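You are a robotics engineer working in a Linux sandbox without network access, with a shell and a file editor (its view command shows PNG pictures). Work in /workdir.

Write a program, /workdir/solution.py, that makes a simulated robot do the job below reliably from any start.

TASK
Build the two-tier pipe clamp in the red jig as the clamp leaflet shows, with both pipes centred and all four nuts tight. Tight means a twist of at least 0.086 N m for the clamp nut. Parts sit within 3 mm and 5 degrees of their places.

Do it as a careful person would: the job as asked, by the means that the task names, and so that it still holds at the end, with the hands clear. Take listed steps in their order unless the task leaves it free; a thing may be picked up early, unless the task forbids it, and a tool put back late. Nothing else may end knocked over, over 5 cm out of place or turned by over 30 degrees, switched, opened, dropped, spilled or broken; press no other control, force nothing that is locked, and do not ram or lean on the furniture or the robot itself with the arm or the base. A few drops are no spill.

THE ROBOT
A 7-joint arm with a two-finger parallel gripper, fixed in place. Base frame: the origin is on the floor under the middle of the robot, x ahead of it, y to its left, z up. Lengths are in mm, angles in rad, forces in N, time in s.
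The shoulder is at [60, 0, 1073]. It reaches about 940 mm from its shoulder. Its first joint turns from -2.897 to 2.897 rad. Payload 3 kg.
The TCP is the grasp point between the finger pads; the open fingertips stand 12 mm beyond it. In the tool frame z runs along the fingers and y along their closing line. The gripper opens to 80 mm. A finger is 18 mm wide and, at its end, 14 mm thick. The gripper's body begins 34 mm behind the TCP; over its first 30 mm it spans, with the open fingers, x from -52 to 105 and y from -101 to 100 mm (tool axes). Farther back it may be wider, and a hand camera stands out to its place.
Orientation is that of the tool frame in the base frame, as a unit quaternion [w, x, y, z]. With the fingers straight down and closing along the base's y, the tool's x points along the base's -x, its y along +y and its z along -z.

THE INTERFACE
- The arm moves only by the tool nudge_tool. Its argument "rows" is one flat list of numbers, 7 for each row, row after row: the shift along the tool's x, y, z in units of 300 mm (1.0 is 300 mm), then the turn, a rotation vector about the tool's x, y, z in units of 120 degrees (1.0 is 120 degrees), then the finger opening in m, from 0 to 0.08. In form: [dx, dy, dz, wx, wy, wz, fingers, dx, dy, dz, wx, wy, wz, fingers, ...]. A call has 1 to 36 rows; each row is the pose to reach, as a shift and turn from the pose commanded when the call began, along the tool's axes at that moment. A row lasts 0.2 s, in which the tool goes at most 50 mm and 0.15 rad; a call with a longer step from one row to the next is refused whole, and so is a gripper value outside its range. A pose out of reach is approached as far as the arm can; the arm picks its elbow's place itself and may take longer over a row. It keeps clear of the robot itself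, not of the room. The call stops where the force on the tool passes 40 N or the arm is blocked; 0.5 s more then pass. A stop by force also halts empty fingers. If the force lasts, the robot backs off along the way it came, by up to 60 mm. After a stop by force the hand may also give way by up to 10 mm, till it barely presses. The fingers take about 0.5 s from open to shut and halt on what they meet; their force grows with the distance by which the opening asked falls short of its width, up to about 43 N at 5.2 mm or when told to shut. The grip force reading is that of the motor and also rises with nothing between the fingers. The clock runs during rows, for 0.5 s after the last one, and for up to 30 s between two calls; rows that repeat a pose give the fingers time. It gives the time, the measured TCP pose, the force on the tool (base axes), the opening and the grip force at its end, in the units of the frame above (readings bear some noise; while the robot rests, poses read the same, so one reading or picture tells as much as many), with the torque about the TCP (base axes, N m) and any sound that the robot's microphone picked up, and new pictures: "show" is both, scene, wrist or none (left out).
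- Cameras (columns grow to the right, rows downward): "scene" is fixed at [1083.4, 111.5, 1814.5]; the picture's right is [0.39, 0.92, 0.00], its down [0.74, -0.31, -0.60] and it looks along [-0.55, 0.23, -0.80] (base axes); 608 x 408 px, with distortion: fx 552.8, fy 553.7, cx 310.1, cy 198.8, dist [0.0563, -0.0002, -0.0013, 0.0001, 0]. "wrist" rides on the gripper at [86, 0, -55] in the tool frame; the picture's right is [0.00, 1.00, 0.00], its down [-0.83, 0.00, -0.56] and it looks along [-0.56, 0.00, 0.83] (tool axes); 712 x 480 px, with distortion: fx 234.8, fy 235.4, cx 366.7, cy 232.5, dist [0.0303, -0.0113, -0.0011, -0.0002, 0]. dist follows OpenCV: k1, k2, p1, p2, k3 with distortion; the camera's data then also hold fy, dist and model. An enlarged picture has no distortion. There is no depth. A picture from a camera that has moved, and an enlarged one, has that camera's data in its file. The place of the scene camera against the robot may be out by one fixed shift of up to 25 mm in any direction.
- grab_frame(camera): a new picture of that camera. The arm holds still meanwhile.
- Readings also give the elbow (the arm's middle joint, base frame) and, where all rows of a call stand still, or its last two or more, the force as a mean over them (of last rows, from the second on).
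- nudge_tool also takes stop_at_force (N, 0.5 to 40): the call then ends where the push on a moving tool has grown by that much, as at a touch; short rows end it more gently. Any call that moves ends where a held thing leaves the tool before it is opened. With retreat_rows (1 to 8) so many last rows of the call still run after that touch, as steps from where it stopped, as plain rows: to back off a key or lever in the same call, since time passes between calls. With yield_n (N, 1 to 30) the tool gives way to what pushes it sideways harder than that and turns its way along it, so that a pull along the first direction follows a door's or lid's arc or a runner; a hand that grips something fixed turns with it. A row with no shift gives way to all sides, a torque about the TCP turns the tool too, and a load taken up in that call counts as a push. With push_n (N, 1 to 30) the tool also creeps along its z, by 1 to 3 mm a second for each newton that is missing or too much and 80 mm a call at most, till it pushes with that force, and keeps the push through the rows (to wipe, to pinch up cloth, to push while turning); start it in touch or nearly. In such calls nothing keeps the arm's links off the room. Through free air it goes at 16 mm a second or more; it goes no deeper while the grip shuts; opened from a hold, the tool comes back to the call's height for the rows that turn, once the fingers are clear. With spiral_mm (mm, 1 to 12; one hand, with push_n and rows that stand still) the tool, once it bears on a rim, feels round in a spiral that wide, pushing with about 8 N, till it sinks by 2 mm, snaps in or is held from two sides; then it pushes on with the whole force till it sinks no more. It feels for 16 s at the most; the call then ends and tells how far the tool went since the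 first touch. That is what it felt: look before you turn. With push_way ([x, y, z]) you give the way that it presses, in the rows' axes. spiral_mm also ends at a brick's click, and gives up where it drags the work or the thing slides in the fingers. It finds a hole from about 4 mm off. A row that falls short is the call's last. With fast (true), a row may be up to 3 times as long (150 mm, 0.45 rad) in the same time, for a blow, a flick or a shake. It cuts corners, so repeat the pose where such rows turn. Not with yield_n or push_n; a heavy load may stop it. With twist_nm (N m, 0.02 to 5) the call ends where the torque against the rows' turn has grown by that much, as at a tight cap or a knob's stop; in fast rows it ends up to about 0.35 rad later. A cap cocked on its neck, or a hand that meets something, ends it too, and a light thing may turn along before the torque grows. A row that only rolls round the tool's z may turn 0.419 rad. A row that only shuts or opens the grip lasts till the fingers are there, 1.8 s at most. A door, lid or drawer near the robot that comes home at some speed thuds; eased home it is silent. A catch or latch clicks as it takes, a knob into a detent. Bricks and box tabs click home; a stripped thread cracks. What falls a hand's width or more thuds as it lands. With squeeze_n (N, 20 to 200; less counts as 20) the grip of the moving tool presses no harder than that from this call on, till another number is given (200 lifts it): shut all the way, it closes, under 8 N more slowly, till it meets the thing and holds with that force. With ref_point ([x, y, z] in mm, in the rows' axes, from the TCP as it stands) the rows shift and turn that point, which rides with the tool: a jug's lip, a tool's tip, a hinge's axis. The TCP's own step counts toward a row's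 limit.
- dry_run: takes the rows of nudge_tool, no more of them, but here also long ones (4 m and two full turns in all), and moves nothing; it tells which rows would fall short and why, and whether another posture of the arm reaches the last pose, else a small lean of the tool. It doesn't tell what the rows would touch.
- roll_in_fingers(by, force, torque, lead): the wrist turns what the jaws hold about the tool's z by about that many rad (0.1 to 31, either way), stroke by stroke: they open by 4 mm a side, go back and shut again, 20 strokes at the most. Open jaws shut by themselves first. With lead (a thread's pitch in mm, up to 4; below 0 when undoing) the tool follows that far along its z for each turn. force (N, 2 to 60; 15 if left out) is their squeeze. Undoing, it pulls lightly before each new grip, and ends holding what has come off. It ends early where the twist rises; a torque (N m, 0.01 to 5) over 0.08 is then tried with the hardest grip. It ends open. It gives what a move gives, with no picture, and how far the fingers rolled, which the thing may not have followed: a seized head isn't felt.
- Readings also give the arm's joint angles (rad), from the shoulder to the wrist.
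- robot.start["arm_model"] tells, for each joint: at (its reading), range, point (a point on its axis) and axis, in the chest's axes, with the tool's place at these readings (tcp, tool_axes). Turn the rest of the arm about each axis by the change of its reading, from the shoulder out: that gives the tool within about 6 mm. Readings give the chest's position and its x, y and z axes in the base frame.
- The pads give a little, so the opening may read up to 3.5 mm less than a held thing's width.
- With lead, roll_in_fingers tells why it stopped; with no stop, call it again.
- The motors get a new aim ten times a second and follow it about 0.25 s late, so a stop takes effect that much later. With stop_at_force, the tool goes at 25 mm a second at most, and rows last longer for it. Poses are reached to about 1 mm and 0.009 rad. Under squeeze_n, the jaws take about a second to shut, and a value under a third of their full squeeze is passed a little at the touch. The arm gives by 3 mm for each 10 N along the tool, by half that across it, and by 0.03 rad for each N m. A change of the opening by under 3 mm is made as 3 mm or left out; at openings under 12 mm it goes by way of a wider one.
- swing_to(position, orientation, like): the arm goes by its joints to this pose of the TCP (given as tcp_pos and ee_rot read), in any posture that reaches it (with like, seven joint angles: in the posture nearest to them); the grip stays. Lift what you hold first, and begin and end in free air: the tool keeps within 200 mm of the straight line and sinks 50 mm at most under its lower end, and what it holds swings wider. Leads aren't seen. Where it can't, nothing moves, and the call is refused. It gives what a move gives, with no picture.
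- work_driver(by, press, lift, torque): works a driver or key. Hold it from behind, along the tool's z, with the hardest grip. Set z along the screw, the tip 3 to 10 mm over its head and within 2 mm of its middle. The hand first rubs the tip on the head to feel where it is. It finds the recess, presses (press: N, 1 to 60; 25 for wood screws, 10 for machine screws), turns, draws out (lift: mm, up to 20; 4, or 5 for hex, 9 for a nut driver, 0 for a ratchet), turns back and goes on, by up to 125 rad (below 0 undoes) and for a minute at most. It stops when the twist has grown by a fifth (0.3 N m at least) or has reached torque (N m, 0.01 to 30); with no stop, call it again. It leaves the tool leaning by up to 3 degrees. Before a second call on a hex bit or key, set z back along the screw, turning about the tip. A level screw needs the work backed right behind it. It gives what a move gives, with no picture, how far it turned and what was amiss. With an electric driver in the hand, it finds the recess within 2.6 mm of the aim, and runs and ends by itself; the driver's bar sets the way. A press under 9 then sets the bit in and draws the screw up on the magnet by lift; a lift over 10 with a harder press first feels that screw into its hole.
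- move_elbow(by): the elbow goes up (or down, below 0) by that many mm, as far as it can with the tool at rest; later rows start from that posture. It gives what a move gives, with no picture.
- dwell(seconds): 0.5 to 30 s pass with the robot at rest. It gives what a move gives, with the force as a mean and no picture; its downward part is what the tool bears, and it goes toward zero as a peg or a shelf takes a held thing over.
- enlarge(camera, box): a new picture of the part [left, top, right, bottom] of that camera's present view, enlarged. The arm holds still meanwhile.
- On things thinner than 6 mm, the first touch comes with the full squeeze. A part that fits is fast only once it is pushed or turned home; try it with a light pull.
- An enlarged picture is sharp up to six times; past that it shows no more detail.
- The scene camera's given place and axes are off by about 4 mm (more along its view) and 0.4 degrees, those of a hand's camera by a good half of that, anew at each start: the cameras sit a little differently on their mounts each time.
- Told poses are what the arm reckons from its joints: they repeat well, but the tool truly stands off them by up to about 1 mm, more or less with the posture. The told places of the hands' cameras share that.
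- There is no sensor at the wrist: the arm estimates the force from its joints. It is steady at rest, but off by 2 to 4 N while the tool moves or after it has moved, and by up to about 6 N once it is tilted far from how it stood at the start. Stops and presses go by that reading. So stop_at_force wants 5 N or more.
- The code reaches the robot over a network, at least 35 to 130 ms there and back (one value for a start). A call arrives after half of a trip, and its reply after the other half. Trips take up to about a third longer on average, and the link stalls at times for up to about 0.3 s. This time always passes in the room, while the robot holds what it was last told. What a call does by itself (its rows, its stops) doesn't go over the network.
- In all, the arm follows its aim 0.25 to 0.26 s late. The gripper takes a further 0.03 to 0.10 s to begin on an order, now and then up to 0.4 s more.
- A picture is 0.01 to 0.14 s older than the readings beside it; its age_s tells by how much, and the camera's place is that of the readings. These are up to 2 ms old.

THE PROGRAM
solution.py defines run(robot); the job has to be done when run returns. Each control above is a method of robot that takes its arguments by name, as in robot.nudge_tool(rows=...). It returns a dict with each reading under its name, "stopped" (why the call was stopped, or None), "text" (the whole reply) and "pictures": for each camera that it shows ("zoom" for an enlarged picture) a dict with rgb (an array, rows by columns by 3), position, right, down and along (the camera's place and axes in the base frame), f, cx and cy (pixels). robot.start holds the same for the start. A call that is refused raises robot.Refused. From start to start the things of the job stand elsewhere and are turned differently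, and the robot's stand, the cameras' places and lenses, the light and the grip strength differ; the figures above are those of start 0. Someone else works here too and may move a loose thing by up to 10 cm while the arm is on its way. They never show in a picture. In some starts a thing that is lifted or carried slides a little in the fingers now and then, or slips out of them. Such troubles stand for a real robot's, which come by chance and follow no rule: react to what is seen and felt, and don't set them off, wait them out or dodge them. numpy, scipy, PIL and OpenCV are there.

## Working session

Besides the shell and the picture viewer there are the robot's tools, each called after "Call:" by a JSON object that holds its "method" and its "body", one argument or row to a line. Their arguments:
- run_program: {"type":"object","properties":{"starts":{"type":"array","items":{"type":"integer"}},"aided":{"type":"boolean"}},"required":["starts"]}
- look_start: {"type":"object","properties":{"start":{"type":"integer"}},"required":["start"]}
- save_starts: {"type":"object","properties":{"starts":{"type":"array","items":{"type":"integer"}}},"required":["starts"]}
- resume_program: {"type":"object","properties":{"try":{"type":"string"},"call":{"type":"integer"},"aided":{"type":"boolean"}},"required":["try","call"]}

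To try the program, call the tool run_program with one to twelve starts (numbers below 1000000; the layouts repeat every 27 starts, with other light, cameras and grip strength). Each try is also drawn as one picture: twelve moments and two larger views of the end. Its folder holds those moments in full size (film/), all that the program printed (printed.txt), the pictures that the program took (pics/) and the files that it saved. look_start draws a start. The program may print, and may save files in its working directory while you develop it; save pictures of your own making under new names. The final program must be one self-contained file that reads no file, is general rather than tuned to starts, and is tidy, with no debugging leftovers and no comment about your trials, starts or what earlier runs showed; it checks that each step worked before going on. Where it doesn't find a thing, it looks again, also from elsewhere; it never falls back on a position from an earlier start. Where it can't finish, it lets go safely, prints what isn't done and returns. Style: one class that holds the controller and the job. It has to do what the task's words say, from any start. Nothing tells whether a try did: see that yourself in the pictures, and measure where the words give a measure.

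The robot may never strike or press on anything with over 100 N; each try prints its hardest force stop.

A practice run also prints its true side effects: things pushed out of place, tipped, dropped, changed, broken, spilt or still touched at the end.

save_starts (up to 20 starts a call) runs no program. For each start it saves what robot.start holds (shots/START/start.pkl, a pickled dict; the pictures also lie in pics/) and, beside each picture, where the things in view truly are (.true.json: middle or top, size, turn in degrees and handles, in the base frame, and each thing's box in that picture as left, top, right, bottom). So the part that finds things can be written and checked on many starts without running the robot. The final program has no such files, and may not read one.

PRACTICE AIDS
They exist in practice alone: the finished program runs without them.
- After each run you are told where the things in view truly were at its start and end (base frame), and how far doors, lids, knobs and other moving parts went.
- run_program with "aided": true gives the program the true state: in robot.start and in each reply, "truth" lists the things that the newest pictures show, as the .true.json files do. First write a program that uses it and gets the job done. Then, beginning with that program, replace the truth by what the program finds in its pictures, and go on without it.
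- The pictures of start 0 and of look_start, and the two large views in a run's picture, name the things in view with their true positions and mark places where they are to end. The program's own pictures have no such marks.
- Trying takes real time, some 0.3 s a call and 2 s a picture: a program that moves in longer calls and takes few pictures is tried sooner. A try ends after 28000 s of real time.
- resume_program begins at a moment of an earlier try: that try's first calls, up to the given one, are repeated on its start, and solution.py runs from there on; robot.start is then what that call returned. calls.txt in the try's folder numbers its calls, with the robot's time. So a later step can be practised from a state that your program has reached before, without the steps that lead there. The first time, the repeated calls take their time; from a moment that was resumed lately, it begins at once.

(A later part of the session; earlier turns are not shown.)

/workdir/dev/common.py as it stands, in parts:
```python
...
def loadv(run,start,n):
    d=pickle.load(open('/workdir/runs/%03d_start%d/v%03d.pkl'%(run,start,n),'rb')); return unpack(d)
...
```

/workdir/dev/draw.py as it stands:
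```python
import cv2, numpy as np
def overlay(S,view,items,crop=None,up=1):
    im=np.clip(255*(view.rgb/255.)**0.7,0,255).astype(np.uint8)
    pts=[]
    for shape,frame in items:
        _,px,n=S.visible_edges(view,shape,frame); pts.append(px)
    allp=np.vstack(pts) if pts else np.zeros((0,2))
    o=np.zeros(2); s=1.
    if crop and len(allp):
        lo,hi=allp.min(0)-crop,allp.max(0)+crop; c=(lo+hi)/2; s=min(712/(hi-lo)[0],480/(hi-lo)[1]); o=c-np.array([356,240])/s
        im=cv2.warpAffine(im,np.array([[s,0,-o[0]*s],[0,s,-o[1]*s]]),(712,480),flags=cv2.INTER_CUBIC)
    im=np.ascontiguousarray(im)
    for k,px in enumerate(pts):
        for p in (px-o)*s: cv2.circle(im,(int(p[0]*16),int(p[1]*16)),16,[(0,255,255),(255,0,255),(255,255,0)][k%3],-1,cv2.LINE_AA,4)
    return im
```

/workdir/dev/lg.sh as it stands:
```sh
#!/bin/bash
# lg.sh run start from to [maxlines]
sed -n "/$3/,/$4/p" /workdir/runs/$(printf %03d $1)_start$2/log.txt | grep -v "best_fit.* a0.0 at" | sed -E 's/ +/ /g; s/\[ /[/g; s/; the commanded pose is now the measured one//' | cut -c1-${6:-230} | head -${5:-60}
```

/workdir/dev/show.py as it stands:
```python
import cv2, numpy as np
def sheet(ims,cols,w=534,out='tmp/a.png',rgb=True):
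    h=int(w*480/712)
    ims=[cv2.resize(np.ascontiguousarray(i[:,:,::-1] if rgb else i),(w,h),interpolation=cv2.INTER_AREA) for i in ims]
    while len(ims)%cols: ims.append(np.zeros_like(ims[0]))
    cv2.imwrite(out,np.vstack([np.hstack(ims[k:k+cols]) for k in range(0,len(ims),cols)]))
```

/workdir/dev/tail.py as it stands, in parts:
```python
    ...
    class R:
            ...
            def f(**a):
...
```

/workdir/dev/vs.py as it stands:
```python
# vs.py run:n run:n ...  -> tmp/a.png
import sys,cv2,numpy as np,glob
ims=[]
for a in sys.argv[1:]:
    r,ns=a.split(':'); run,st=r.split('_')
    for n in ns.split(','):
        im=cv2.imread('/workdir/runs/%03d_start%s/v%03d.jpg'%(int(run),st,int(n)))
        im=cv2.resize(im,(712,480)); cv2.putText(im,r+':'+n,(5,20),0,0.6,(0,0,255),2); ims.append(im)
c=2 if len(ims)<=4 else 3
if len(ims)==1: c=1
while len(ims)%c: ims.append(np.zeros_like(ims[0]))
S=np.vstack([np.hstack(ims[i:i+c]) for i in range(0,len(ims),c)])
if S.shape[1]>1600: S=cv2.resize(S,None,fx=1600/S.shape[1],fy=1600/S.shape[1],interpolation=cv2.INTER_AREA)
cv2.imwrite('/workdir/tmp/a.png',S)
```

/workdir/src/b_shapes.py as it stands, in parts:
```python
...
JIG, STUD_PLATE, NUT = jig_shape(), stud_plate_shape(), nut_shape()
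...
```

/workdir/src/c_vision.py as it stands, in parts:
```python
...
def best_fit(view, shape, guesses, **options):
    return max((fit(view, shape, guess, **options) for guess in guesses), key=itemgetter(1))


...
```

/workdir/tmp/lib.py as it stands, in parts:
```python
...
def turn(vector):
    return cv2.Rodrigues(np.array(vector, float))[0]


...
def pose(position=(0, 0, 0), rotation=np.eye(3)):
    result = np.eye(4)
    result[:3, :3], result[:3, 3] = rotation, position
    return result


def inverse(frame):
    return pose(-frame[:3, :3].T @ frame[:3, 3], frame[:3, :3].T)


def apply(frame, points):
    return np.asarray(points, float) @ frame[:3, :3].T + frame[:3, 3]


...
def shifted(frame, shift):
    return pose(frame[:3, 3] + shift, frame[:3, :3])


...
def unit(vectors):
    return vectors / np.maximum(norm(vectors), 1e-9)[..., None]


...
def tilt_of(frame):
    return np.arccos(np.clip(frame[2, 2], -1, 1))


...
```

Call:
{"method": "run_program", "body": {
  "starts": [98,100,101,102,103,104,105,107,84,94]
}}

```text
start 98: the program ran to its end; ended at 805 s after 765 calls; force stops 0; side effects: none; picture: runs/023_start98/film.png
truly, at the start (base frame, mm): red clamp jig middle [385.0, 492.0, 760.0], turned -47.0 degrees; stud plate middle [466.0, 566.0, 807.0], turned -47.0 degrees; green half shell middle [212.0, 516.0, 759.0], turned -47.0 degrees; green half shell middle [149.0, 532.0, 759.0], turned 141.0 degrees; thick steel pipe middle [301.0, 413.0, 761.0], turned -138.0 degrees; green half shell middle [131.0, 604.0, 759.0], turned -47.0 degrees; green half shell middle [290.0, 587.0, 759.0], turned -47.0 degrees; gold spacer plate middle [396.0, 318.0, 759.0], turned -47.0 degrees; gold spacer plate middle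 [437.0, 274.0, 759.0], turned -47.0 degrees; black half shell middle [288.0, 778.0, 757.0], turned 176.0 degrees; black half shell middle [137.0, 698.0, 752.0], turned 161.0 degrees; thin steel pipe middle [595.0, 427.0, 758.0], turned 43.0 degrees; black half shell middle [367.0, 659.0, 757.0], turned -47.0 degrees; black half shell middle [326.0, 703.0, 757.0], turned -47.0 degrees; silver cover plate middle [469.0, 386.0, 760.0], turned -47.0 degrees; silver cover plate middle [510.0, 342.0, 760.0], turned -47.0 degrees
truly, at the end (base frame, mm): red clamp jig middle [385.0, 492.0, 760.0], turned -47.0 degrees; stud plate middle [385.0, 491.0, 815.0], turned -47.0 degrees; green half shell middle [350.0, 528.0, 782.0], turned -47.0 degrees; green half shell middle [419.0, 455.0, 782.0], turned 133.0 degrees; thick steel pipe middle [385.0, 491.0, 792.0], turned 43.0 degrees; green half shell middle [418.0, 455.0, 802.0], turned -47.0 degrees; green half shell middle [351.0, 528.0, 802.0], turned -47.0 degrees; gold spacer plate middle [350.0, 527.0, 814.0], turned -46.0 degrees; gold spacer plate middle [237.0, 642.0, 751.0], turned -135.0 degrees; black half shell middle [288.0, 778.0, 757.0], turned 176.0 degrees; black half shell middle [137.0, 698.0, 752.0], turned 160.0 degrees; thin steel pipe middle [595.0, 427.0, 758.0], turned 43.0 degrees; black half shell middle [367.0, 659.0, 757.0], turned -47.0 degrees; black half shell middle [326.0, 703.0, 757.0], turned -47.0 degrees; silver cover plate middle [469.0, 386.0, 760.0], turned -47.0 degrees; silver cover plate middle [510.0, 342.0, 760.0], turned -47.0 degrees
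['0drop', '4jig', '6jig', '7jig']
.do_step(s)
    ~~~~~~~~~^^^
  File "solution.py", line 1621, in g
    try: r=f(s,*a,**k)
           ~^^^^^^^^^^
  File "solution.py", line 1539, in do_step
    self.try_step(step)
    ~~~~~~~~~~~~~^^^^^^
  File "solution.py", line 1621, in g
    try: r=f(s,*a,**k)
           ~^^^^^^^^^^
  File "solution.py", line 1524, in try_step
    plan = self.hover(step)
  File "solution.py", line 1666, in hover2
    return hover(step)
  File "solution.py", line 1414, in hover
    raise RuntimeError("the jig was no longer where it had been seen")
RuntimeError: the jig was no longer where it had been seen

built 7 real 1720 ['0:slip', '2:gone', '7:the jig was no longer where it had been seen', '7:the jig was no longer where it had been seen', '7:the jig was no longer where it had been seen', '7:the jig was no longer where it had been seen', '7:the jig was no longer where it had been seen', '7:the jig was no longer where it had been seen', '7:the jig was no longer where it had been seen', '7:the jig was no longer where it had been seen', '7:the jig was no longer where it had been seen', '7:the jig was no longer where it had been seen', '7:the jig was no longer where it had been seen', '7:the jig was no longer where it had been seen']

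start 100: the program ran to its end; ended at 1070 s after 775 calls; force stops 1, the hardest at 43 N; side effects: none; picture: runs/023_start100/film.png
truly, at the start (base frame, mm): red clamp jig middle [156.0, 531.0, 760.0], turned -5.0 degrees; stud plate middle [166.0, 641.0, 807.0], turned -5.0 degrees; green half shell middle [9.0, 382.0, 759.0], turned 17.0 degrees; green half shell middle [-49.0, 439.0, 759.0], turned -5.0 degrees; thick steel pipe middle [145.0, 417.0, 761.0], turned -96.0 degrees; green half shell middle [-108.0, 445.0, 759.0], turned -5.0 degrees; green half shell middle [21.0, 538.0, 759.0], turned -5.0 degrees; gold spacer plate middle [280.0, 409.0, 759.0], turned -5.0 degrees; gold spacer plate middle [340.0, 404.0, 759.0], turned -5.0 degrees; black half shell middle [-39.0, 544.0, 757.0], turned -5.0 degrees; black half shell middle [-193.0, 462.0, 748.0], turned 119.0 degrees; thin steel pipe middle [355.0, 623.0, 758.0], turned 85.0 degrees; black half shell middle [30.0, 643.0, 757.0], turned -5.0 degrees; black half shell middle [-30.0, 649.0, 757.0], turned -5.0 degrees; silver cover plate middle [289.0, 509.0, 760.0], turned -5.0 degrees; silver cover plate middle [349.0, 503.0, 760.0], turned -5.0 degrees
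truly, at the end (base frame, mm): red clamp jig middle [156.0, 531.0, 760.0], turned -5.0 degrees; stud plate middle [392.0, 452.0, 803.0], turned 78.0 degrees; green half shell middle [9.0, 381.0, 759.0], turned 17.0 degrees; green half shell middle [-49.0, 439.0, 759.0], turned -5.0 degrees; thick steel pipe middle [145.0, 417.0, 762.0], turned -97.0 degrees; green half shell middle [-108.0, 445.0, 759.0], turned -5.0 degrees; green half shell middle [21.0, 539.0, 759.0], turned -5.0 degrees; gold spacer plate middle [280.0, 409.0, 759.0], turned -5.0 degrees; gold spacer plate middle [342.0, 403.0, 760.0], turned -5.0 degrees; black half shell middle [-39.0, 544.0, 757.0], turned -5.0 degrees; black half shell middle [-193.0, 462.0, 748.0], turned 119.0 degrees; thin steel pipe middle [355.0, 623.0, 758.0], turned 85.0 degrees; black half shell middle [30.0, 643.0, 757.0], turned -5.0 degrees; black half shell middle [-30.0, 649.0, 757.0], turned -5.0 degrees; silver cover plate middle [289.0, 509.0, 760.0], turned -5.0 degrees; silver cover plate middle [350.0, 504.0, 762.0], turned -6.0 degrees
['0stage']
~~~^^^
  File "solution.py", line 1621, in g
    try: r=f(s,*a,**k)
           ~^^^^^^^^^^
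  File "solution.py", line 1539, in do_step
    self.try_step(step)
    ~~~~~~~~~~~~~^^^^^^
  File "solution.py", line 1621, in g
    try: r=f(s,*a,**k)
           ~^^^^^^^^^^
  File "solution.py", line 1522, in try_step
    self.take(self.choose(step), step)
              ~~~~~~~~~~~^^^^^^
  File "solution.py", line 1671, in choose2
    return choose(step)
  File "solution.py", line 1327, in choose
    raise RuntimeError(f"no {step.shape.name} is to be found")
RuntimeError: no stud plate is to be found

built 0 real 1744 ['0:staged', '0:stopped in row 3: the force on the tool passed its limit at ', '0:gone', '0:no stud plate is to be found', '0:no stud plate is to be found', '0:no stud plate is to be found', '0:no stud plate is to be found', '0:no stud plate is to be found', '0:no stud plate is to be found', '0:slip', '0:no stud plate is to be found', '0:no stud plate is to be found']

start 101: the program ran to its end; ended at 1130 s after 934 calls; force stops 0; side effects: none; picture: runs/023_start101/film.png
truly, at the start (base frame, mm): red clamp jig middle [441.0, 425.0, 760.0], turned -4.0 degrees; stud plate middle [449.0, 535.0, 807.0], turned -4.0 degrees; green half shell middle [308.0, 266.0, 757.0], turned 105.0 degrees; green half shell middle [247.0, 340.0, 759.0], turned -87.0 degrees; thick steel pipe middle [433.0, 311.0, 761.0], turned -95.0 degrees; green half shell middle [179.0, 334.0, 759.0], turned -4.0 degrees; green half shell middle [306.0, 430.0, 759.0], turned -4.0 degrees; gold spacer plate middle [568.0, 306.0, 759.0], turned -4.0 degrees; gold spacer plate middle [628.0, 301.0, 759.0], turned -4.0 degrees; black half shell middle [72.0, 309.0, 748.0], turned -127.0 degrees; black half shell middle [207.0, 601.0, 757.0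], turned 159.0 degrees; thin steel pipe middle [639.0, 521.0, 758.0], turned 86.0 degrees; black half shell middle [314.0, 535.0, 757.0], turned -4.0 degrees; black half shell middle [254.0, 539.0, 757.0], turned -4.0 degrees; silver cover plate middle [575.0, 406.0, 760.0], turned -4.0 degrees; silver cover plate middle [635.0, 401.0, 760.0], turned -4.0 degrees
truly, at the end (base frame, mm): red clamp jig middle [441.0, 425.0, 760.0], turned -4.0 degrees; stud plate middle [242.0, 444.0, 808.0], turned -8.0 degrees; green half shell middle [308.0, 266.0, 757.0], turned 105.0 degrees; green half shell middle [247.0, 340.0, 759.0], turned -87.0 degrees; thick steel pipe middle [433.0, 311.0, 761.0], turned -94.0 degrees; green half shell middle [179.0, 334.0, 759.0], turned -4.0 degrees; green half shell middle [306.0, 430.0, 759.0], turned -4.0 degrees; gold spacer plate middle [568.0, 306.0, 759.0], turned -4.0 degrees; gold spacer plate middle [628.0, 301.0, 759.0], turned -4.0 degrees; black half shell middle [72.0, 309.0, 748.0], turned -127.0 degrees; black half shell middle [207.0, 601.0, 757.0], turned 159.0 degrees; thin steel pipe middle [639.0, 521.0, 758.0], turned 86.0 degrees; black half shell middle [314.0, 535.0, 757.0], turned -4.0 degrees; black half shell middle [254.0, 539.0, 757.0], turned -4.0 degrees; silver cover plate middle [575.0, 406.0, 760.0], turned -4.0 degrees; silver cover plate middle [635.0, 401.0, 760.0], turned -4.0 degrees
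['0stage']
~~~^^^
  File "solution.py", line 1621, in g
    try: r=f(s,*a,**k)
           ~^^^^^^^^^^
  File "solution.py", line 1539, in do_step
    self.try_step(step)
    ~~~~~~~~~~~~~^^^^^^
  File "solution.py", line 1621, in g
    try: r=f(s,*a,**k)
           ~^^^^^^^^^^
  File "solution.py", line 1522, in try_step
    self.take(self.choose(step), step)
              ~~~~~~~~~~~^^^^^^
  File "solution.py", line 1671, in choose2
    return choose(step)
  File "solution.py", line 1327, in choose
    raise RuntimeError(f"no {step.shape.name} is to be found")
RuntimeError: no stud plate is to be found

built 0 real 1915 ['0:staged', '0:gone', '0:no stud plate is to be found', '0:no stud plate is to be found', '0:no stud plate is to be found', '0:no stud plate is to be found', '0:no stud plate is to be found', '0:no stud plate is to be found', '0:no stud plate is to be found', '0:no stud plate is to be found', '0:no stud plate is to be found', '0:no stud plate is to be found']

start 102: the program ran to its end; ended at 594 s after 442 calls; force stops 0; side effects: none; picture: runs/023_start102/film.png
truly, at the start (base frame, mm): red clamp jig middle [265.0, 494.0, 760.0], turned -47.0 degrees; stud plate middle [346.0, 569.0, 807.0], turned -47.0 degrees; green half shell middle [93.0, 517.0, 759.0], turned -47.0 degrees; green half shell middle [109.0, 617.0, 759.0], turned -36.0 degrees; thick steel pipe middle [182.0, 415.0, 761.0], turned -137.0 degrees; green half shell middle [11.0, 604.0, 759.0], turned -47.0 degrees; green half shell middle [169.0, 589.0, 759.0], turned -47.0 degrees; gold spacer plate middle [278.0, 320.0, 759.0], turned -47.0 degrees; gold spacer plate middle [319.0, 276.0, 759.0], turned -47.0 degrees; black half shell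 middle [-21.0, 713.0, 748.0], turned 31.0 degrees; black half shell middle [110.0, 718.0, 757.0], turned -55.0 degrees; thin steel pipe middle [476.0, 431.0, 758.0], turned 43.0 degrees; black half shell middle [246.0, 661.0, 757.0], turned -47.0 degrees; black half shell middle [205.0, 704.0, 757.0], turned -47.0 degrees; silver cover plate middle [351.0, 388.0, 760.0], turned -47.0 degrees; silver cover plate middle [392.0, 345.0, 760.0], turned -47.0 degrees
truly, at the end (base frame, mm): red clamp jig middle [265.0, 494.0, 760.0], turned -47.0 degrees; stud plate middle [265.0, 494.0, 815.0], turned -47.0 degrees; green half shell middle [230.0, 531.0, 782.0], turned -47.0 degrees; green half shell middle [109.0, 618.0, 759.0], turned -35.0 degrees; thick steel pipe middle [182.0, 415.0, 762.0], turned -140.0 degrees; green half shell middle [375.0, 236.0, 759.0], turned -57.0 degrees; green half shell middle [32.0, 559.0, 759.0], turned 32.0 degrees; gold spacer plate middle [278.0, 320.0, 759.0], turned -47.0 degrees; gold spacer plate middle [319.0, 276.0, 759.0], turned -47.0 degrees; black half shell middle [-21.0, 713.0, 748.0], turned 31.0 degrees; thin steel pipe middle [476.0, 431.0, 758.0], turned 43.0 degrees; black half shell middle [246.0, 661.0, 757.0], turned -47.0 degrees; black half shell middle [205.0, 704.0, 757.0], turned -47.0 degrees; silver cover plate middle [351.0, 388.0, 760.0], turned -47.0 degrees; silver cover plate middle [392.0, 345.0, 760.0], turned -47.0 degrees; clamp nut middle [655.0, 319.0, 744.0], turned -136.0 degrees
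['0stage', '2flip']
ep), step)
    ~~~~~~~~~^^^^^^^^^^^^^^^^^^^^^^^^^
  File "solution.py", line 1657, in take2
    take(part,step)
    ~~~~^^^^^^^^^^^
  File "solution.py", line 1621, in g
    try: r=f(s,*a,**k)
           ~^^^^^^^^^^
  File "solution.py", line 1360, in take
    grasp = self.approach(part, step)
  File "solution.py", line 1355, in approach
    self.check_place(part)
    ~~~~~~~~~~~~~~~~^^^^^^
  File "solution.py", line 1336, in check_place
    raise RuntimeError(f"the {part.shape.name} was no longer where it had been seen")
RuntimeError: the green half shell was no longer where it had been seen

built 2 real 1162 ['0:staged', '0:gone', '0:no stud plate is to be found', '2:staged', '2:gone', '2:gone', '2:staged', '2:staged', '2:staged', '2:staged', '2:staged', '2:staged', '2:staged', '2:staged', '2:gone']

start 103: the program ran to its end; ended at 659 s after 635 calls; force stops 0; side effects: none; picture: runs/023_start103/film.png
truly, at the start (base frame, mm): red clamp jig middle [286.0, 575.0, 760.0], turned -2.0 degrees; stud plate middle [289.0, 685.0, 807.0], turned -2.0 degrees; green half shell middle [148.0, 469.0, 759.0], turned -2.0 degrees; green half shell middle [88.0, 471.0, 759.0], turned -2.0 degrees; thick steel pipe middle [282.0, 460.0, 761.0], turned -92.0 degrees; green half shell middle [28.0, 473.0, 759.0], turned -2.0 degrees; green half shell middle [151.0, 574.0, 759.0], turned -2.0 degrees; gold spacer plate middle [417.0, 461.0, 759.0], turned -2.0 degrees; gold spacer plate middle [477.0, 459.0, 759.0], turned -2.0 degrees; black half shell middle [9.0, 688.0, 757.0], turned 145.0 degrees; black half shell middle [-78.0, 502.0, 748.0], turned -178.0 degrees; thin steel pipe middle [479.0, 679.0, 758.0],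 turned 88.0 degrees; black half shell middle [154.0, 679.0, 757.0], turned -2.0 degrees; black half shell middle [94.0, 681.0, 757.0], turned -2.0 degrees; silver cover plate middle [421.0, 561.0, 760.0], turned -2.0 degrees; silver cover plate middle [481.0, 559.0, 760.0], turned -2.0 degrees
truly, at the end (base frame, mm): red clamp jig middle [286.0, 575.0, 760.0], turned -2.0 degrees; stud plate middle [286.0, 575.0, 815.0], turned -2.0 degrees; green half shell middle [236.0, 578.0, 782.0], turned -2.0 degrees; green half shell middle [336.0, 574.0, 782.0], turned -2.0 degrees; thick steel pipe middle [286.0, 576.0, 792.0], turned 88.0 degrees; green half shell middle [336.0, 575.0, 802.0], turned -2.0 degrees; green half shell middle [237.0, 578.0, 802.0], turned -2.0 degrees; gold spacer plate middle [236.0, 577.0, 814.0], turned -1.0 degrees; gold spacer plate middle [336.0, 574.0, 814.0], turned -1.0 degrees; black half shell middle [236.0, 577.0, 824.0], turned 178.0 degrees; black half shell middle [336.0, 574.0, 824.0], turned 178.0 degrees; thin steel pipe middle [286.0, 576.0, 832.0], turned 88.0 degrees; black half shell middle [236.0, 577.0, 840.0], turned -1.0 degrees; black half shell middle [336.0, 574.0, 840.0], turned -2.0 degrees; silver cover plate middle [236.0, 577.0, 851.0], turned -2.0 degrees; silver cover plate middle [337.0, 574.0, 851.0], turned -2.0 degrees
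['0drop', '2stage', '3jig', '10drop', '12stage', '14stage']
built 15 real 1387 ['0:slip', '2:staged', '3:the jig was no longer where it had been seen', '3:staged', '10:slip', '12:staged', '14:staged']

start 104: the program ran to its end; ended at 550 s after 554 calls; force stops 0; side effects: none; picture: runs/023_start104/film.png
truly, at the start (base frame, mm): red clamp jig middle [418.0, 409.0, 760.0], turned -6.0 degrees; stud plate middle [430.0, 518.0, 807.0], turned -6.0 degrees; green half shell middle [271.0, 315.0, 759.0], turned -6.0 degrees; green half shell middle [100.0, 549.0, 750.0], turned -79.0 degrees; thick steel pipe middle [405.0, 294.0, 761.0], turned -97.0 degrees; green half shell middle [152.0, 328.0, 759.0], turned -6.0 degrees; green half shell middle [283.0, 419.0, 759.0], turned -6.0 degrees; gold spacer plate middle [539.0, 284.0, 759.0], turned -6.0 degrees; gold spacer plate middle [599.0, 277.0, 759.0], turned -6.0 degrees; black half shell middle [67.0, 319.0, 748.0], turned -164.0 degrees; black half shell middle [187.0, 452.0, 757.0], turned 88.0 degrees; thin steel pipe middle [619.0, 496.0, 758.0], turned 84.0 degrees; black half shell middle [295.0, 523.0, 757.0], turned -6.0 degrees; black half shell middle [235.0, 530.0, 757.0], turned -6.0 degrees; silver cover plate middle [551.0, 383.0, 760.0], turned -6.0 degrees; silver cover plate middle [610.0, 377.0, 760.0], turned -6.0 degrees
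truly, at the end (base frame, mm): red clamp jig middle [418.0, 409.0, 760.0], turned -6.0 degrees; stud plate middle [417.0, 408.0, 815.0], turned -6.0 degrees; green half shell middle [368.0, 414.0, 782.0], turned -7.0 degrees; green half shell middle [467.0, 403.0, 782.0], turned 173.0 degrees; thick steel pipe middle [417.0, 409.0, 792.0], turned -96.0 degrees; green half shell middle [467.0, 402.0, 802.0], turned -6.0 degrees; green half shell middle [367.0, 414.0, 802.0], turned -6.0 degrees; gold spacer plate middle [368.0, 414.0, 814.0], turned -7.0 degrees; gold spacer plate middle [466.0, 402.0, 814.0], turned -7.0 degrees; black half shell middle [467.0, 404.0, 824.0], turned 174.0 degrees; black half shell middle [368.0, 414.0, 824.0], turned 174.0 degrees; thin steel pipe middle [416.0, 409.0, 832.0], turned -96.0 degrees; black half shell middle [368.0, 414.0, 840.0], turned -6.0 degrees; black half shell middle [467.0, 404.0, 840.0], turned -6.0 degrees; silver cover plate middle [368.0, 414.0, 851.0], turned -6.0 degrees; silver cover plate middle [467.0, 402.0, 851.0], turned -6.0 degrees
['0drop', '6stage', '7stage', '8drop', '10drop', '11jig']
built 15 real 1170 ['0:slip', '6:staged', '7:staged', '8:slip', '10:slip']

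start 105: the program ran to its end; ended at 550 s after 533 calls; force stops 0; side effects: none; picture: runs/023_start105/film.png
truly, at the start (base frame, mm): red clamp jig middle [250.0, 474.0, 760.0], turned 0.0 degrees; stud plate middle [251.0, 584.0, 807.0], turned 0.0 degrees; green half shell middle [133.0, 369.0, 759.0], turned -174.0 degrees; green half shell middle [-29.0, 438.0, 759.0], turned -77.0 degrees; thick steel pipe middle [249.0, 359.0, 761.0], turned -91.0 degrees; green half shell middle [-6.0, 366.0, 759.0], turned 0.0 degrees; green half shell middle [115.0, 470.0, 759.0], turned 0.0 degrees; gold spacer plate middle [384.0, 363.0, 759.0], turned 0.0 degrees; gold spacer plate middle [444.0, 363.0, 759.0], turned 0.0 degrees; black half shell middle [-100.0, 526.0, 748.0], turned 168.0 degrees; black half shell middle [-92.0, 374.0, 748.0], turned -98.0 degrees; thin steel pipe middle [441.0, 583.0, 758.0], turned 90.0 degrees; black half shell middle [116.0, 575.0, 757.0], turned 0.0 degrees; black half shell middle [56.0, 575.0, 757.0], turned 0.0 degrees; silver cover plate middle [385.0, 463.0, 760.0], turned 0.0 degrees; silver cover plate middle [445.0, 463.0, 760.0], turned 0.0 degrees
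truly, at the end (base frame, mm): red clamp jig middle [250.0, 474.0, 760.0], turned 0.0 degrees; stud plate middle [250.0, 474.0, 815.0], turned 180.0 degrees; green half shell middle [201.0, 473.0, 782.0], turned -179.0 degrees; green half shell middle [301.0, 474.0, 782.0], turned -179.0 degrees; thick steel pipe middle [249.0, 474.0, 792.0], turned 90.0 degrees; green half shell middle [300.0, 474.0, 802.0], turned 1.0 degrees; green half shell middle [200.0, 474.0, 802.0], turned 1.0 degrees; gold spacer plate middle [200.0, 474.0, 814.0], turned 1.0 degrees; gold spacer plate middle [301.0, 473.0, 814.0], turned 1.0 degrees; black half shell middle [201.0, 474.0, 824.0], turned -179.0 degrees; black half shell middle [300.0, 475.0, 824.0], turned -179.0 degrees; thin steel pipe middle [251.0, 474.0, 832.0], turned -89.0 degrees; black half shell middle [201.0, 473.0, 840.0], turned 0.0 degrees; black half shell middle [300.0, 475.0, 840.0], turned 0.0 degrees; silver cover plate middle [201.0, 473.0, 851.0], turned 0.0 degrees; silver cover plate middle [301.0, 474.0, 851.0], turned 0.0 degrees
['0stage', '1jig', '9stage', '11jig', '13drop']
built 15 real 1194 ['0:staged', '9:staged', '13:slip']

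start 107: the program ran to its end; ended at 520 s after 507 calls; force stops 0; side effects: none; picture: runs/023_start107/film.png
truly, at the start (base frame, mm): red clamp jig middle [188.0, 566.0, 760.0], turned 5.0 degrees; stud plate middle [179.0, 675.0, 807.0], turned 5.0 degrees; green half shell middle [53.0, 419.0, 759.0], turned -162.0 degrees; green half shell middle [-168.0, 617.0, 750.0], turned 8.0 degrees; thick steel pipe middle [197.0, 451.0, 761.0], turned -86.0 degrees; green half shell middle [-58.0, 436.0, 759.0], turned 5.0 degrees; green half shell middle [53.0, 550.0, 759.0], turned 5.0 degrees; gold spacer plate middle [331.0, 467.0, 759.0], turned 5.0 degrees; gold spacer plate middle [391.0, 471.0, 759.0], turned 5.0 degrees; black half shell middle [-157.0, 472.0, 748.0], turned -152.0 degrees; black half shell middle [-17.0, 551.0, 757.0], turned -128.0 degrees; thin steel pipe middle [368.0, 690.0, 758.0], turned 95.0 degrees; black half shell middle [45.0, 655.0, 757.0], turned 5.0 degrees; black half shell middle [-15.0, 650.0, 757.0], turned 5.0 degrees; silver cover plate middle [323.0, 566.0, 760.0], turned 5.0 degrees; silver cover plate middle [383.0, 571.0, 760.0], turned 5.0 degrees
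truly, at the end (base frame, mm): red clamp jig middle [188.0, 566.0, 760.0], turned 5.0 degrees; stud plate middle [187.0, 566.0, 815.0], turned 4.0 degrees; green half shell middle [237.0, 570.0, 782.0], turned -175.0 degrees; green half shell middle [137.0, 562.0, 782.0], turned 5.0 degrees; thick steel pipe middle [187.0, 566.0, 792.0], turned -87.0 degrees; green half shell middle [138.0, 562.0, 802.0], turned -175.0 degrees; green half shell middle [237.0, 570.0, 802.0], turned 5.0 degrees; gold spacer plate middle [238.0, 569.0, 814.0], turned 4.0 degrees; gold spacer plate middle [138.0, 563.0, 814.0], turned 4.0 degrees; black half shell middle [138.0, 562.0, 824.0], turned -175.0 degrees; black half shell middle [238.0, 570.0, 824.0], turned -176.0 degrees; thin steel pipe middle [188.0, 566.0, 832.0], turned -85.0 degrees; black half shell middle [237.0, 570.0, 840.0], turned 5.0 degrees; black half shell middle [138.0, 561.0, 840.0], turned 4.0 degrees; silver cover plate middle [238.0, 571.0, 851.0], turned 5.0 degrees; silver cover plate middle [138.0, 562.0, 851.0], turned 4.0 degrees
['0jig', '5jig', '9drop']
built 15 real 1233 ['9:slip']

start 84: the program ran to its end; ended at 838 s after 726 calls; force stops 0; side effects: none; picture: runs/023_start84/film.png
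truly, at the start (base frame, mm): red clamp jig middle [250.0, 650.0, 760.0], turned 6.0 degrees; stud plate middle [239.0, 760.0, 807.0], turned 6.0 degrees; green half shell middle [126.0, 537.0, 759.0], turned 6.0 degrees; green half shell middle [-55.0, 759.0, 759.0], turned -116.0 degrees; thick steel pipe middle [261.0, 536.0, 761.0], turned -85.0 degrees; green half shell middle [6.0, 516.0, 759.0], turned 6.0 degrees; green half shell middle [116.0, 632.0, 759.0], turned 6.0 degrees; gold spacer plate middle [395.0, 554.0, 759.0], turned 6.0 degrees; gold spacer plate middle [454.0, 560.0, 759.0], turned 6.0 degrees; black half shell middle [-10.0, 664.0, 757.0], turned 145.0 degrees; black half shell middle [-95.0, 470.0, 748.0], turned 8.0 degrees; thin steel pipe middle [428.0, 778.0, 758.0], turned 96.0 degrees; black half shell middle [106.0, 737.0, 757.0], turned 6.0 degrees; black half shell middle [46.0, 731.0, 757.0], turned 6.0 degrees; silver cover plate middle [385.0, 653.0, 760.0], turned 6.0 degrees; silver cover plate middle [445.0, 659.0, 760.0], turned 6.0 degrees
truly, at the end (base frame, mm): red clamp jig middle [250.0, 650.0, 760.0], turned 6.0 degrees; stud plate middle [249.0, 650.0, 815.0], turned 5.0 degrees; green half shell middle [298.0, 655.0, 782.0], turned 5.0 degrees; green half shell middle [199.0, 646.0, 802.0], turned -174.0 degrees; thick steel pipe middle [249.0, 650.0, 792.0], turned -85.0 degrees; green half shell middle [299.0, 655.0, 802.0], turned 5.0 degrees; green half shell middle [199.0, 646.0, 782.0], turned -175.0 degrees; gold spacer plate middle [300.0, 654.0, 814.0], turned 5.0 degrees; gold spacer plate middle [200.0, 646.0, 814.0], turned 5.0 degrees; black half shell middle [299.0, 655.0, 824.0], turned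 5.0 degrees; black half shell middle [199.0, 646.0, 824.0], turned 5.0 degrees; thin steel pipe middle [249.0, 651.0, 832.0], turned -85.0 degrees; black half shell middle [299.0, 655.0, 840.0], turned 5.0 degrees; black half shell middle [199.0, 646.0, 840.0], turned 6.0 degrees; silver cover plate middle [300.0, 655.0, 851.0], turned 5.0 degrees; silver cover plate middle [200.0, 645.0, 851.0], turned 5.0 degrees
['0drop', '2flip', '5drop', '8drop', '12drop']
built 15 real 1706 ['0:slip', '2:staged', '2:staged', '5:slip', '5:staged', '5:gone', '5:staged', '5:staged', '5:staged', '8:slip', '10:staged', '12:slip']

start 94: the program ran to its end; ended at 452 s after 354 calls; force stops 0; side effects: none; picture: runs/023_start94/film.png
truly, at the start (base frame, mm): red clamp jig middle [416.0, 558.0, 760.0], turned -47.0 degrees; stud plate middle [497.0, 632.0, 807.0], turned -47.0 degrees; green half shell middle [225.0, 570.0, 759.0], turned -94.0 degrees; green half shell middle [93.0, 742.0, 750.0], turned -125.0 degrees; thick steel pipe middle [332.0, 480.0, 761.0], turned -138.0 degrees; green half shell middle [162.0, 670.0, 759.0], turned -47.0 degrees; green half shell middle [321.0, 653.0, 759.0], turned -47.0 degrees; gold spacer plate middle [427.0, 384.0, 759.0], turned -47.0 degrees; gold spacer plate middle [468.0, 340.0, 759.0], turned -47.0 degrees; black half shell middle [187.0, 802.0, 748.0], turned 113.0 degrees; black half shell middle [336.0, 837.0, 757.0], turned -16.0 degrees; thin steel pipe middle [626.0, 493.0, 758.0], turned 43.0 degrees; black half shell middle [398.0, 725.0, 757.0], turned -47.0 degrees; black half shell middle [357.0, 769.0, 757.0], turned -47.0 degrees; silver cover plate middle [500.0, 452.0,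 760.0], turned -47.0 degrees; silver cover plate middle [541.0, 408.0, 760.0], turned -47.0 degrees
truly, at the end (base frame, mm): red clamp jig middle [416.0, 557.0, 760.0], turned -47.0 degrees; stud plate middle [416.0, 557.0, 815.0], turned -47.0 degrees; green half shell middle [381.0, 593.0, 782.0], turned -47.0 degrees; green half shell middle [93.0, 742.0, 750.0], turned -125.0 degrees; thick steel pipe middle [332.0, 480.0, 762.0], turned -138.0 degrees; green half shell middle [220.0, 705.0, 759.0], turned -42.0 degrees; green half shell middle [227.0, 604.0, 759.0], turned 25.0 degrees; gold spacer plate middle [427.0, 384.0, 759.0], turned -47.0 degrees; gold spacer plate middle [468.0, 340.0, 759.0], turned -47.0 degrees; black half shell middle [187.0, 802.0, 748.0], turned 113.0 degrees; black half shell middle [336.0, 837.0, 757.0], turned -16.0 degrees; thin steel pipe middle [626.0, 493.0, 758.0], turned 43.0 degrees; black half shell middle [398.0, 725.0, 757.0], turned -47.0 degrees; black half shell middle [357.0, 769.0, 757.0], turned -47.0 degrees; silver cover plate middle [500.0, 452.0, 760.0], turned -47.0 degrees; silver cover plate middle [541.0, 408.0, 760.0], turned -47.0 degrees
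['0drop', '1jig', '2flip']
.py", line 1644, in run
    try: MODE(b,log)
         ~~~~^^^^^^^
  File "solution.py", line 1682, in MODE
    b.do_step(s)
    ~~~~~~~~~^^^
  File "solution.py", line 1621, in g
    try: r=f(s,*a,**k)
           ~^^^^^^^^^^
  File "solution.py", line 1539, in do_step
    self.try_step(step)
    ~~~~~~~~~~~~~^^^^^^
  File "solution.py", line 1621, in g
    try: r=f(s,*a,**k)
           ~^^^^^^^^^^
  File "solution.py", line 1527, in try_step
    raise RuntimeError(f"the {step.shape.name} could not be fitted as it was held")
RuntimeError: the green half shell could not be fitted as it was held

built 2 real 916 ['0:slip', '2:staged', '2:gone', '2:staged', '2:the fingers missed the green half shell', '2:gone', '2:staged', '2:staged', '2:gone', '2:staged', '2:gone', '2:staged', '2:staged']
```

```bash
cd /workdir; dev/lg.sh 23 102 "INJECT stage" "DONE 1 " 30 180; echo; dev/lg.sh 23 101 "INJECT stage" "DONE 1 " 14 180;  echo; dev/lg.sh 23 100 "INJECT stage" "DONE 1 " 18 180; echo; dev/lg.sh 23 98 "DONE 7" "xxx" 26 180
```

```text
 84.8 INJECT stage
 84.8 set down [-182. -112. 56.9] y-180.0 t0.0 cpu 9.2
 96.4 call nudge_tool {'stop_at_force': 6.0} -> stopped in row 2: the force on the tool changed by as much as was aske t 97.4 tcp [66.0, 542.5, 776.5] F [-0.8, -1.6, -4.9] T [0.02,
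 97.4 felt short 14.4 F [-0.8, -1.6, -4.9]
 98.3 SETBACK RuntimeError('the stud plate could not be fitted as it was held')
 100.0 grasp stud plate [-182.6 -112.1 52.5] y-179.9 t0.0 grip [-12.1 -0.5 -34.3] y179.9 t176.9 w 60 awk 5.1 strain 0.0 lean 0.05 cost 10.3 wt -0.0 cpu 1.2
 103.2 v43 settle stud plate m0.13 d [-0.1 4. 11.4] a1.0 at [58.8 554.3 808.2] y132.4 t0.0
 103.2 SETBACK RuntimeError('the stud plate was no longer where it had been seen')
 109.3 area v44 [-171.1 -112.7 -0. ]
 113.3 area v45 [-290. -105. 0.]
 113.3 v46 settle stud plate m0.14 d [-6.6 6.1 13.2] a0.0 at [58.3 547.6 807.6] y133.5 t0.0
 113.3 v47 settle stud plate m0.04 d [4.5 0.5 9. ] a0.0 at [-121.5 573.2 803.9] y133.6 t0.0
 120.6 area v48 [0. -105. -0.]
 120.6 v49 settle stud plate m0.11 d [-5.6 -2.8 -3.1] a0.0 at [48. 555.6 790.3] y133.5 t0.0
 126.3 area v50 [-290. 115. -0.]
 129.5 area v51 [0. 115. -0.]
 136.4 area v52 [290. -105. -0.]
 140.0 area v53 [290. 115. 0.]
 143.1 area v54 [0.4 -0.3 15.5]
 143.1 v55 settle stud plate m0.06 d [-0.8 -3.7 3.3] a0.1 at [255.8 698.9 798.7] y43.3 t0.0
 143.1 v56 settle stud plate m0.08 d [3.7 -2.9 11.9] a3.6 at [260.8 684.2 826.8] y39.7 t0.0
 143.1 v57 settle stud plate m0.07 d [1.8 -0.7 0.5] a0.0 at [372.5 368.1 854.4] y133.3 t0.0
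 153.5 area v58 [-400. -150. -0.]
 158.6 area v59 [-140. -150. -0.]
 164.2 area v60 [140. -150. 0.]
 167.6 area v61 [400. -150. -0.]
 167.6 v62 settle stud plate m0.11 d [13.5 -12.8 4.3] a0.9 at [534.9 159.4 799.7] y134.2 t0.0
 173.4 area v63 [400. 0. 0.]
 179.0 area v64 [140. 0. -0.]
 182.2 area v65 [-140. -0. 0.]

 94.4 INJECT stage
 94.4 set down [-196. -0. 57.] y-180.0 t0.4 cpu 8.1
 105.6 call nudge_tool {'stop_at_force': 6.0} -> stopped in row 2: the force on the tool changed by as much as was aske t 106.6 tcp [254.5, 440.5, 774.5] F [0.5, -0.7, -5.5] T [0.2
 106.6 felt short 12.0 F [0.5, -0.7, -5.5]
 107.6 SETBACK RuntimeError('the stud plate could not be fitted as it was held')
 109.5 grasp stud plate [-196.1 -0.2 52.5] y-180.0 t0.0 grip [-10. -0. -35.2] y180.0 t180.0 w 60 awk 1.1 strain 0.0 lean 0.00 cost 5.0 wt 1.1 cpu 0.4
 112.1 v48 settle stud plate m0.29 d [-15.5 7.3 1.1] a0.5 at [229.1 448.3 798.6] y175.2 t0.0
 112.1 SETBACK RuntimeError('the stud plate was no longer where it had been seen')
 118.4 area v49 [-186.1 -0.2 0. ]
 118.4 v50 settle stud plate m0.34 d [2.7 -0.7 6.1] a4.6 at [238.5 445.9 802.6] y172.7 t4.5
 122.8 area v51 [-290. -105. 0.]
 122.8 v52 settle stud plate m0.19 d [4.7 3.9 -9.3] a0.1 at [273.1 449. 786.2] y175.0 t0.0
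 127.2 area v53 [-290. 115. 0.]
 127.2 v54 settle stud plate m0.19 d [1.7 -2.5 -7.4] a0.0 at [252.4 438.3 787.6] y169.9 t0.0

 80.9 INJECT stage
 80.9 set down [224. -56. 56.9] y-90.0 t0.0 cpu 7.9
 92.2 call nudge_tool {'stop_at_force': 6.0} -> stopped in row 2: the force on the tool changed by as much as was aske t 93.3 tcp [370.2, 446.1, 772.2] F [-1.0, 0.0, -5.5] T [-0.02
 93.3 felt short 10.2 F [-1.0, 0.0, -5.5]
 94.2 SETBACK RuntimeError('the stud plate could not be fitted as it was held')
 96.1 grasp stud plate [222.9 -55.1 52.5] y-89.9 t0.0 grip [-10. 0. -35.2] y0.0 t180.0 w 60 awk 1.1 strain 0.0 lean 0.00 cost 6.3 wt -0.3 cpu 0.3
 97.1 call nudge_tool {} -> stopped in row 3: the force on the tool passed its limit at 43 N (the t 98.6 tcp [371.4, 446.6, 809.5] F [-0.7, -1.7, 1.0] T [0.25, 0.07, 0.03] gap 69.8
 98.6 SETBACK RuntimeError('stopped in row 3: the force on the tool passed its limit at 43 N (the readings are from after the stop)')
 100.0 grasp stud plate [222.9 -55.1 52.5] y-89.9 t0.0 grip [-8.9 0. -34.7] y0.0 t180.0 w 60 awk 1.3 strain 0.0 lean 0.00 cost 12.4 wt -0.3 cpu 1.0
 103.1 v42 settle stud plate m0.16 d [8.4 0.2 -10. ] a8.6 at [379.9 457.1 786.6] y-103.7 t0.0
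 103.1 SETBACK RuntimeError('the stud plate was no longer where it had been seen')
 108.7 area v43 [222.9 -64. -0. ]
 112.0 area v44 [290. -105. -0.]
 112.0 v45 settle stud plate m0.14 d [3.8 -3.5 16. ] a0.2 at [378.5 454. 810.6] y76.1 t0.0
 118.5 area v46 [290. 115. -0.]
 118.5 v47 settle stud plate m0.11 d [-6.7 -0.4 7.8] a0.1 at [650.2 591.7 797.2] y177.8 t0.0
 124.2 area v48 [0. -105. 0.]
 128.3 area v49 [0. 115. -0.]

 338.0 DONE 7 gold spacer plate cpu 3.5 real 735
 338.0 grasp gold spacer plate [191.4 -104.2 14.1] y177.7 t0.0 grip [0. 0. 6.] y-180.0 t180.0 w 70 awk 0.0 strain 0.0 lean 0.00 cost 0.8 wt 0.9 cpu 0.1
 341.8 v112 settle gold spacer plate m0.86 d [0.4 0.4 0.3] a0.1 at [436.9 274.1 759.1] y132.9 t0.0
 341.8 grasp gold spacer plate [191.4 -103.7 14.4] y177.9 t0.0 grip [0. 0. 6.] y180.0 t180.0 w 70 awk 0.0 strain 0.0 lean 0.00 cost 0.6 wt 0.9 cpu 0.1
 345.4 felt short 0.0 F [-1.1, 0.9, -0.1]
 348.4 taken gap 69.6 q [-1.2 -0.3 1.9 2.5 0.4 0.6 -2. ]
 348.4 v113 fit gold spacer plate m0.74 d [0.2 -0.4 0.2] a0.8 at [0. -0.4 6.2] y-179.6 t179.4
 348.4 INJECT jig
 350.7 v114 fit gold spacer plate m0.68 d [0.2 -0.3 -0.2] a0.8 at [0.3 -0.7 6. ] y179.9 t179.3
 350.7 v115 fit stud plate m0.04 d [0.1 0.6 -0.5] a0.1 at [300. 459.1 814.8] y112.5 t0.0
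 354.3 area v116 [-35.9 -70. 15.6]
 354.3 v117 fit stud plate m0.02 d [-0.5 -0.3 0.2] a0.4 at [299.4 458.3 815.5] y112.2 t0.0
 354.3 v118 fit stud plate m0.03 d [0.1 -0.4 -0.1] a0.1 at [500.5 352.8 818.6] y133.6 t0.0
 354.3 v118 best_fit stud plate m0.07 d [-5.6 -4.8 0.9] a1.3 at [494.9 348. 819.5] y132.2 t0.0
 354.3 v119 fit stud plate m0.06 d [0.9 -1. -1.3] a0.8 at [370.9 404.8 813.5] y40.4 t0.0
 354.3 v119 best_fit stud plate m0.07 d [0. 6. 1.3] a0.9 at [370.9 410.8 814.7] y41.3 t0.0
 354.3 v120 fit stud plate m0.03 d [0.6 -0.9 0.5] a0.6 at [390.4 453.2 819.2] y132.7 t0.0
 354.3 v120 best_fit stud plate m0.06 d [4.3 3.4 0.1] a0.9 at [394.7 456.6 819.3] y131.8 t0.0
 354.3 set down [-210. 14. 11.5] y90.0 t0.6 cpu 10.5
 371.8 felt short 0.0 F [-0.8, -1.3, -0.1]
 375.0 area v121 [-35.9 -70. 15.6]
 375.0 v122 fit stud plate m0.01 d [-0.5 -0.2 0.1] a0.1 at [299.4 458.3 815.4] y112.8 t0.0
 375.0 v122 best_fit stud plate m0.03 d [4.3 -5. 0. ] a0.7 at [303.7 453.3 815.4] y112.1 t0.0
 375.0 v123 fit stud plate m0.01 d [-1.3 0.1 0. ] a0.2 at [273.1 668.8 815.8] y43.7 t0.0
 375.0 v123 best_fit stud plate m0.03 d [5.2 -4.4 0.3] a1.1 at [278.2 664.4 816.1] y42.6 t0.0
 375.0 v124 fit stud plate m0.01 d [0.3 -0.4 0.1] a0.6 at [198.6 597.3 815.9] y41.7 t0.0
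```

```bash
cd /workdir && python3 dev/vs.py 23_101:48,50 23_102:43,46 23_100:42,45
```

```text
(no output)
```

View /workdir/tmp/a.png

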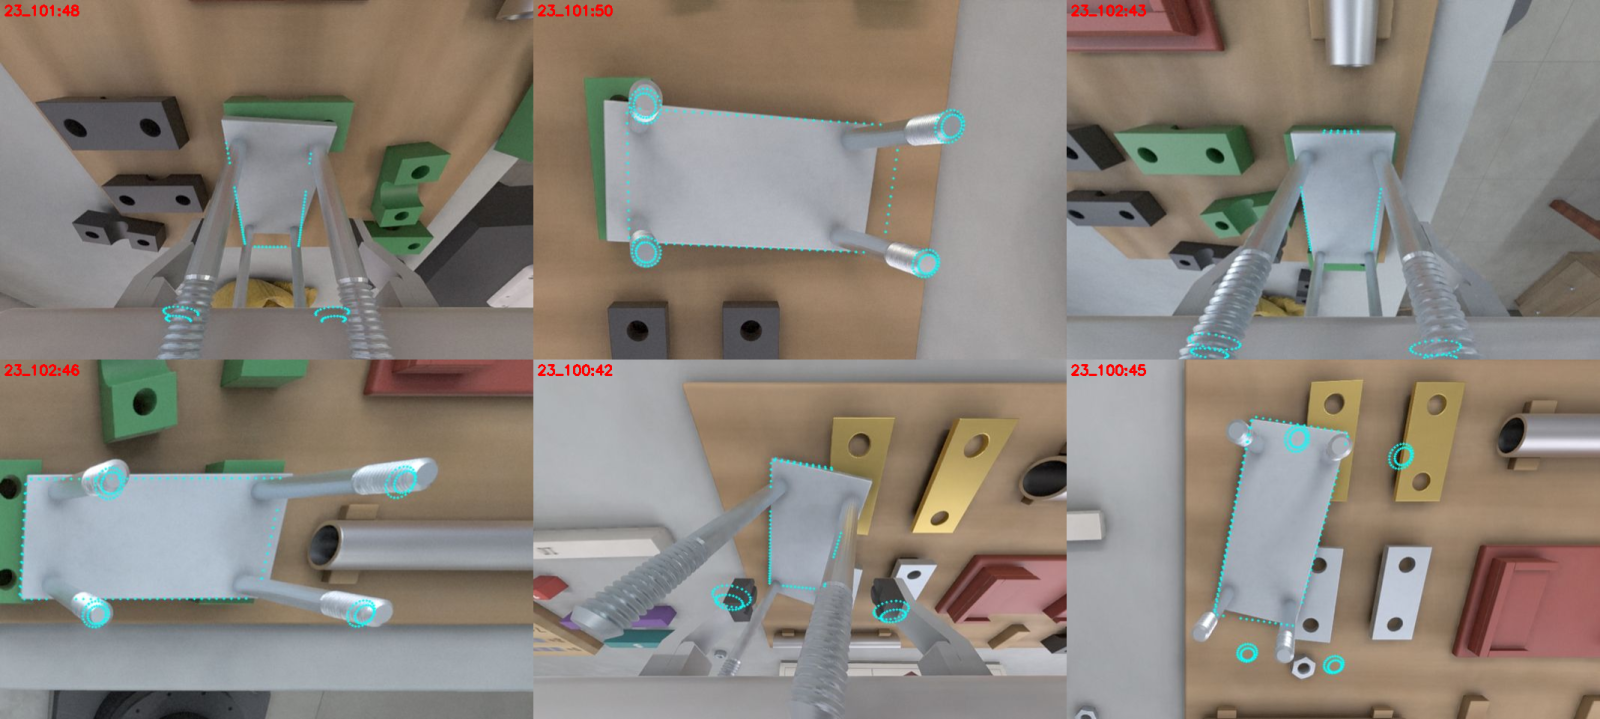

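```bash
cd /workdir && cat > dev/t8.py <<'E'
from common import *
def wide(view,guess):
    base=Record(**{**vars(STUD_PLATE),'edges':STUD_PLATE.edges[STUD_PLATE.edges[:,2]<0],'rods':[]})
    foot=pose(Z*-48); R=(9,6,4,3,2,1.2,.7,.4)
    sight=unit(view.camera[:3,3]-apply(guess,Z*-48))
    rough=best_fit(view,base,[shifted(guess,sight*r)@pose(X*x) for r in(0,12,24) for x in (0,12,-12)],reaches=R)[0]
    starts=[rough]+[rough@foot@pose(rotation=turn(turn(Z*k*np.pi/3)@X*a))@inverse(foot) for k in range(6) for a in (.08,.16)]
    return best_fit(view,STUD_PLATE,starts,reaches=R[1:])
ims=[]
for s,n in((101,48),(101,50),(101,52),(101,54),(102,43),(102,46),(102,49),(100,42),(100,45)):
    v=loadv(23,s,n); t=time.time(); f,m=wide(v,v.result[0]); print(s,n,round(v.result[1],2),round(m,2),f[:3,3],np.degrees(tilt_of(f)),time.time()-t)
E
python3 dev/t8.py
```

```text
101 48 0.29 0.37 [228.51 443.67 803.28] 3.6441537629868437 0.7278769016265869
101 50 0.34 0.68 [242.59 444.75 808.33] 10.82099899571224 0.6508529186248779
101 52 0.19 0.74 [242.35 445.   808.43] 10.74015126340577 0.7017989158630371
101 54 0.19 0.31 [242.87 447.49 807.84] 11.396974181814556 0.44088077545166016
102 43 0.13 0.85 [ 58.9  550.03 817.08] 0.3217032837071163 0.7782227993011475
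102 46 0.14 0.6 [ 58.41 549.83 817.06] 0.11731303144779597 0.5769729614257812
102 49 0.11 0.59 [ 58.51 550.04 816.38] 0.16473464860765755 0.5698983669281006
100 42 0.16 0.47 [389.66 451.27 804.64] 15.705181942704677 0.8380546569824219
100 45 0.14 0.61 [389.67 450.91 802.73] 16.0560242940481 0.566887378692627
```

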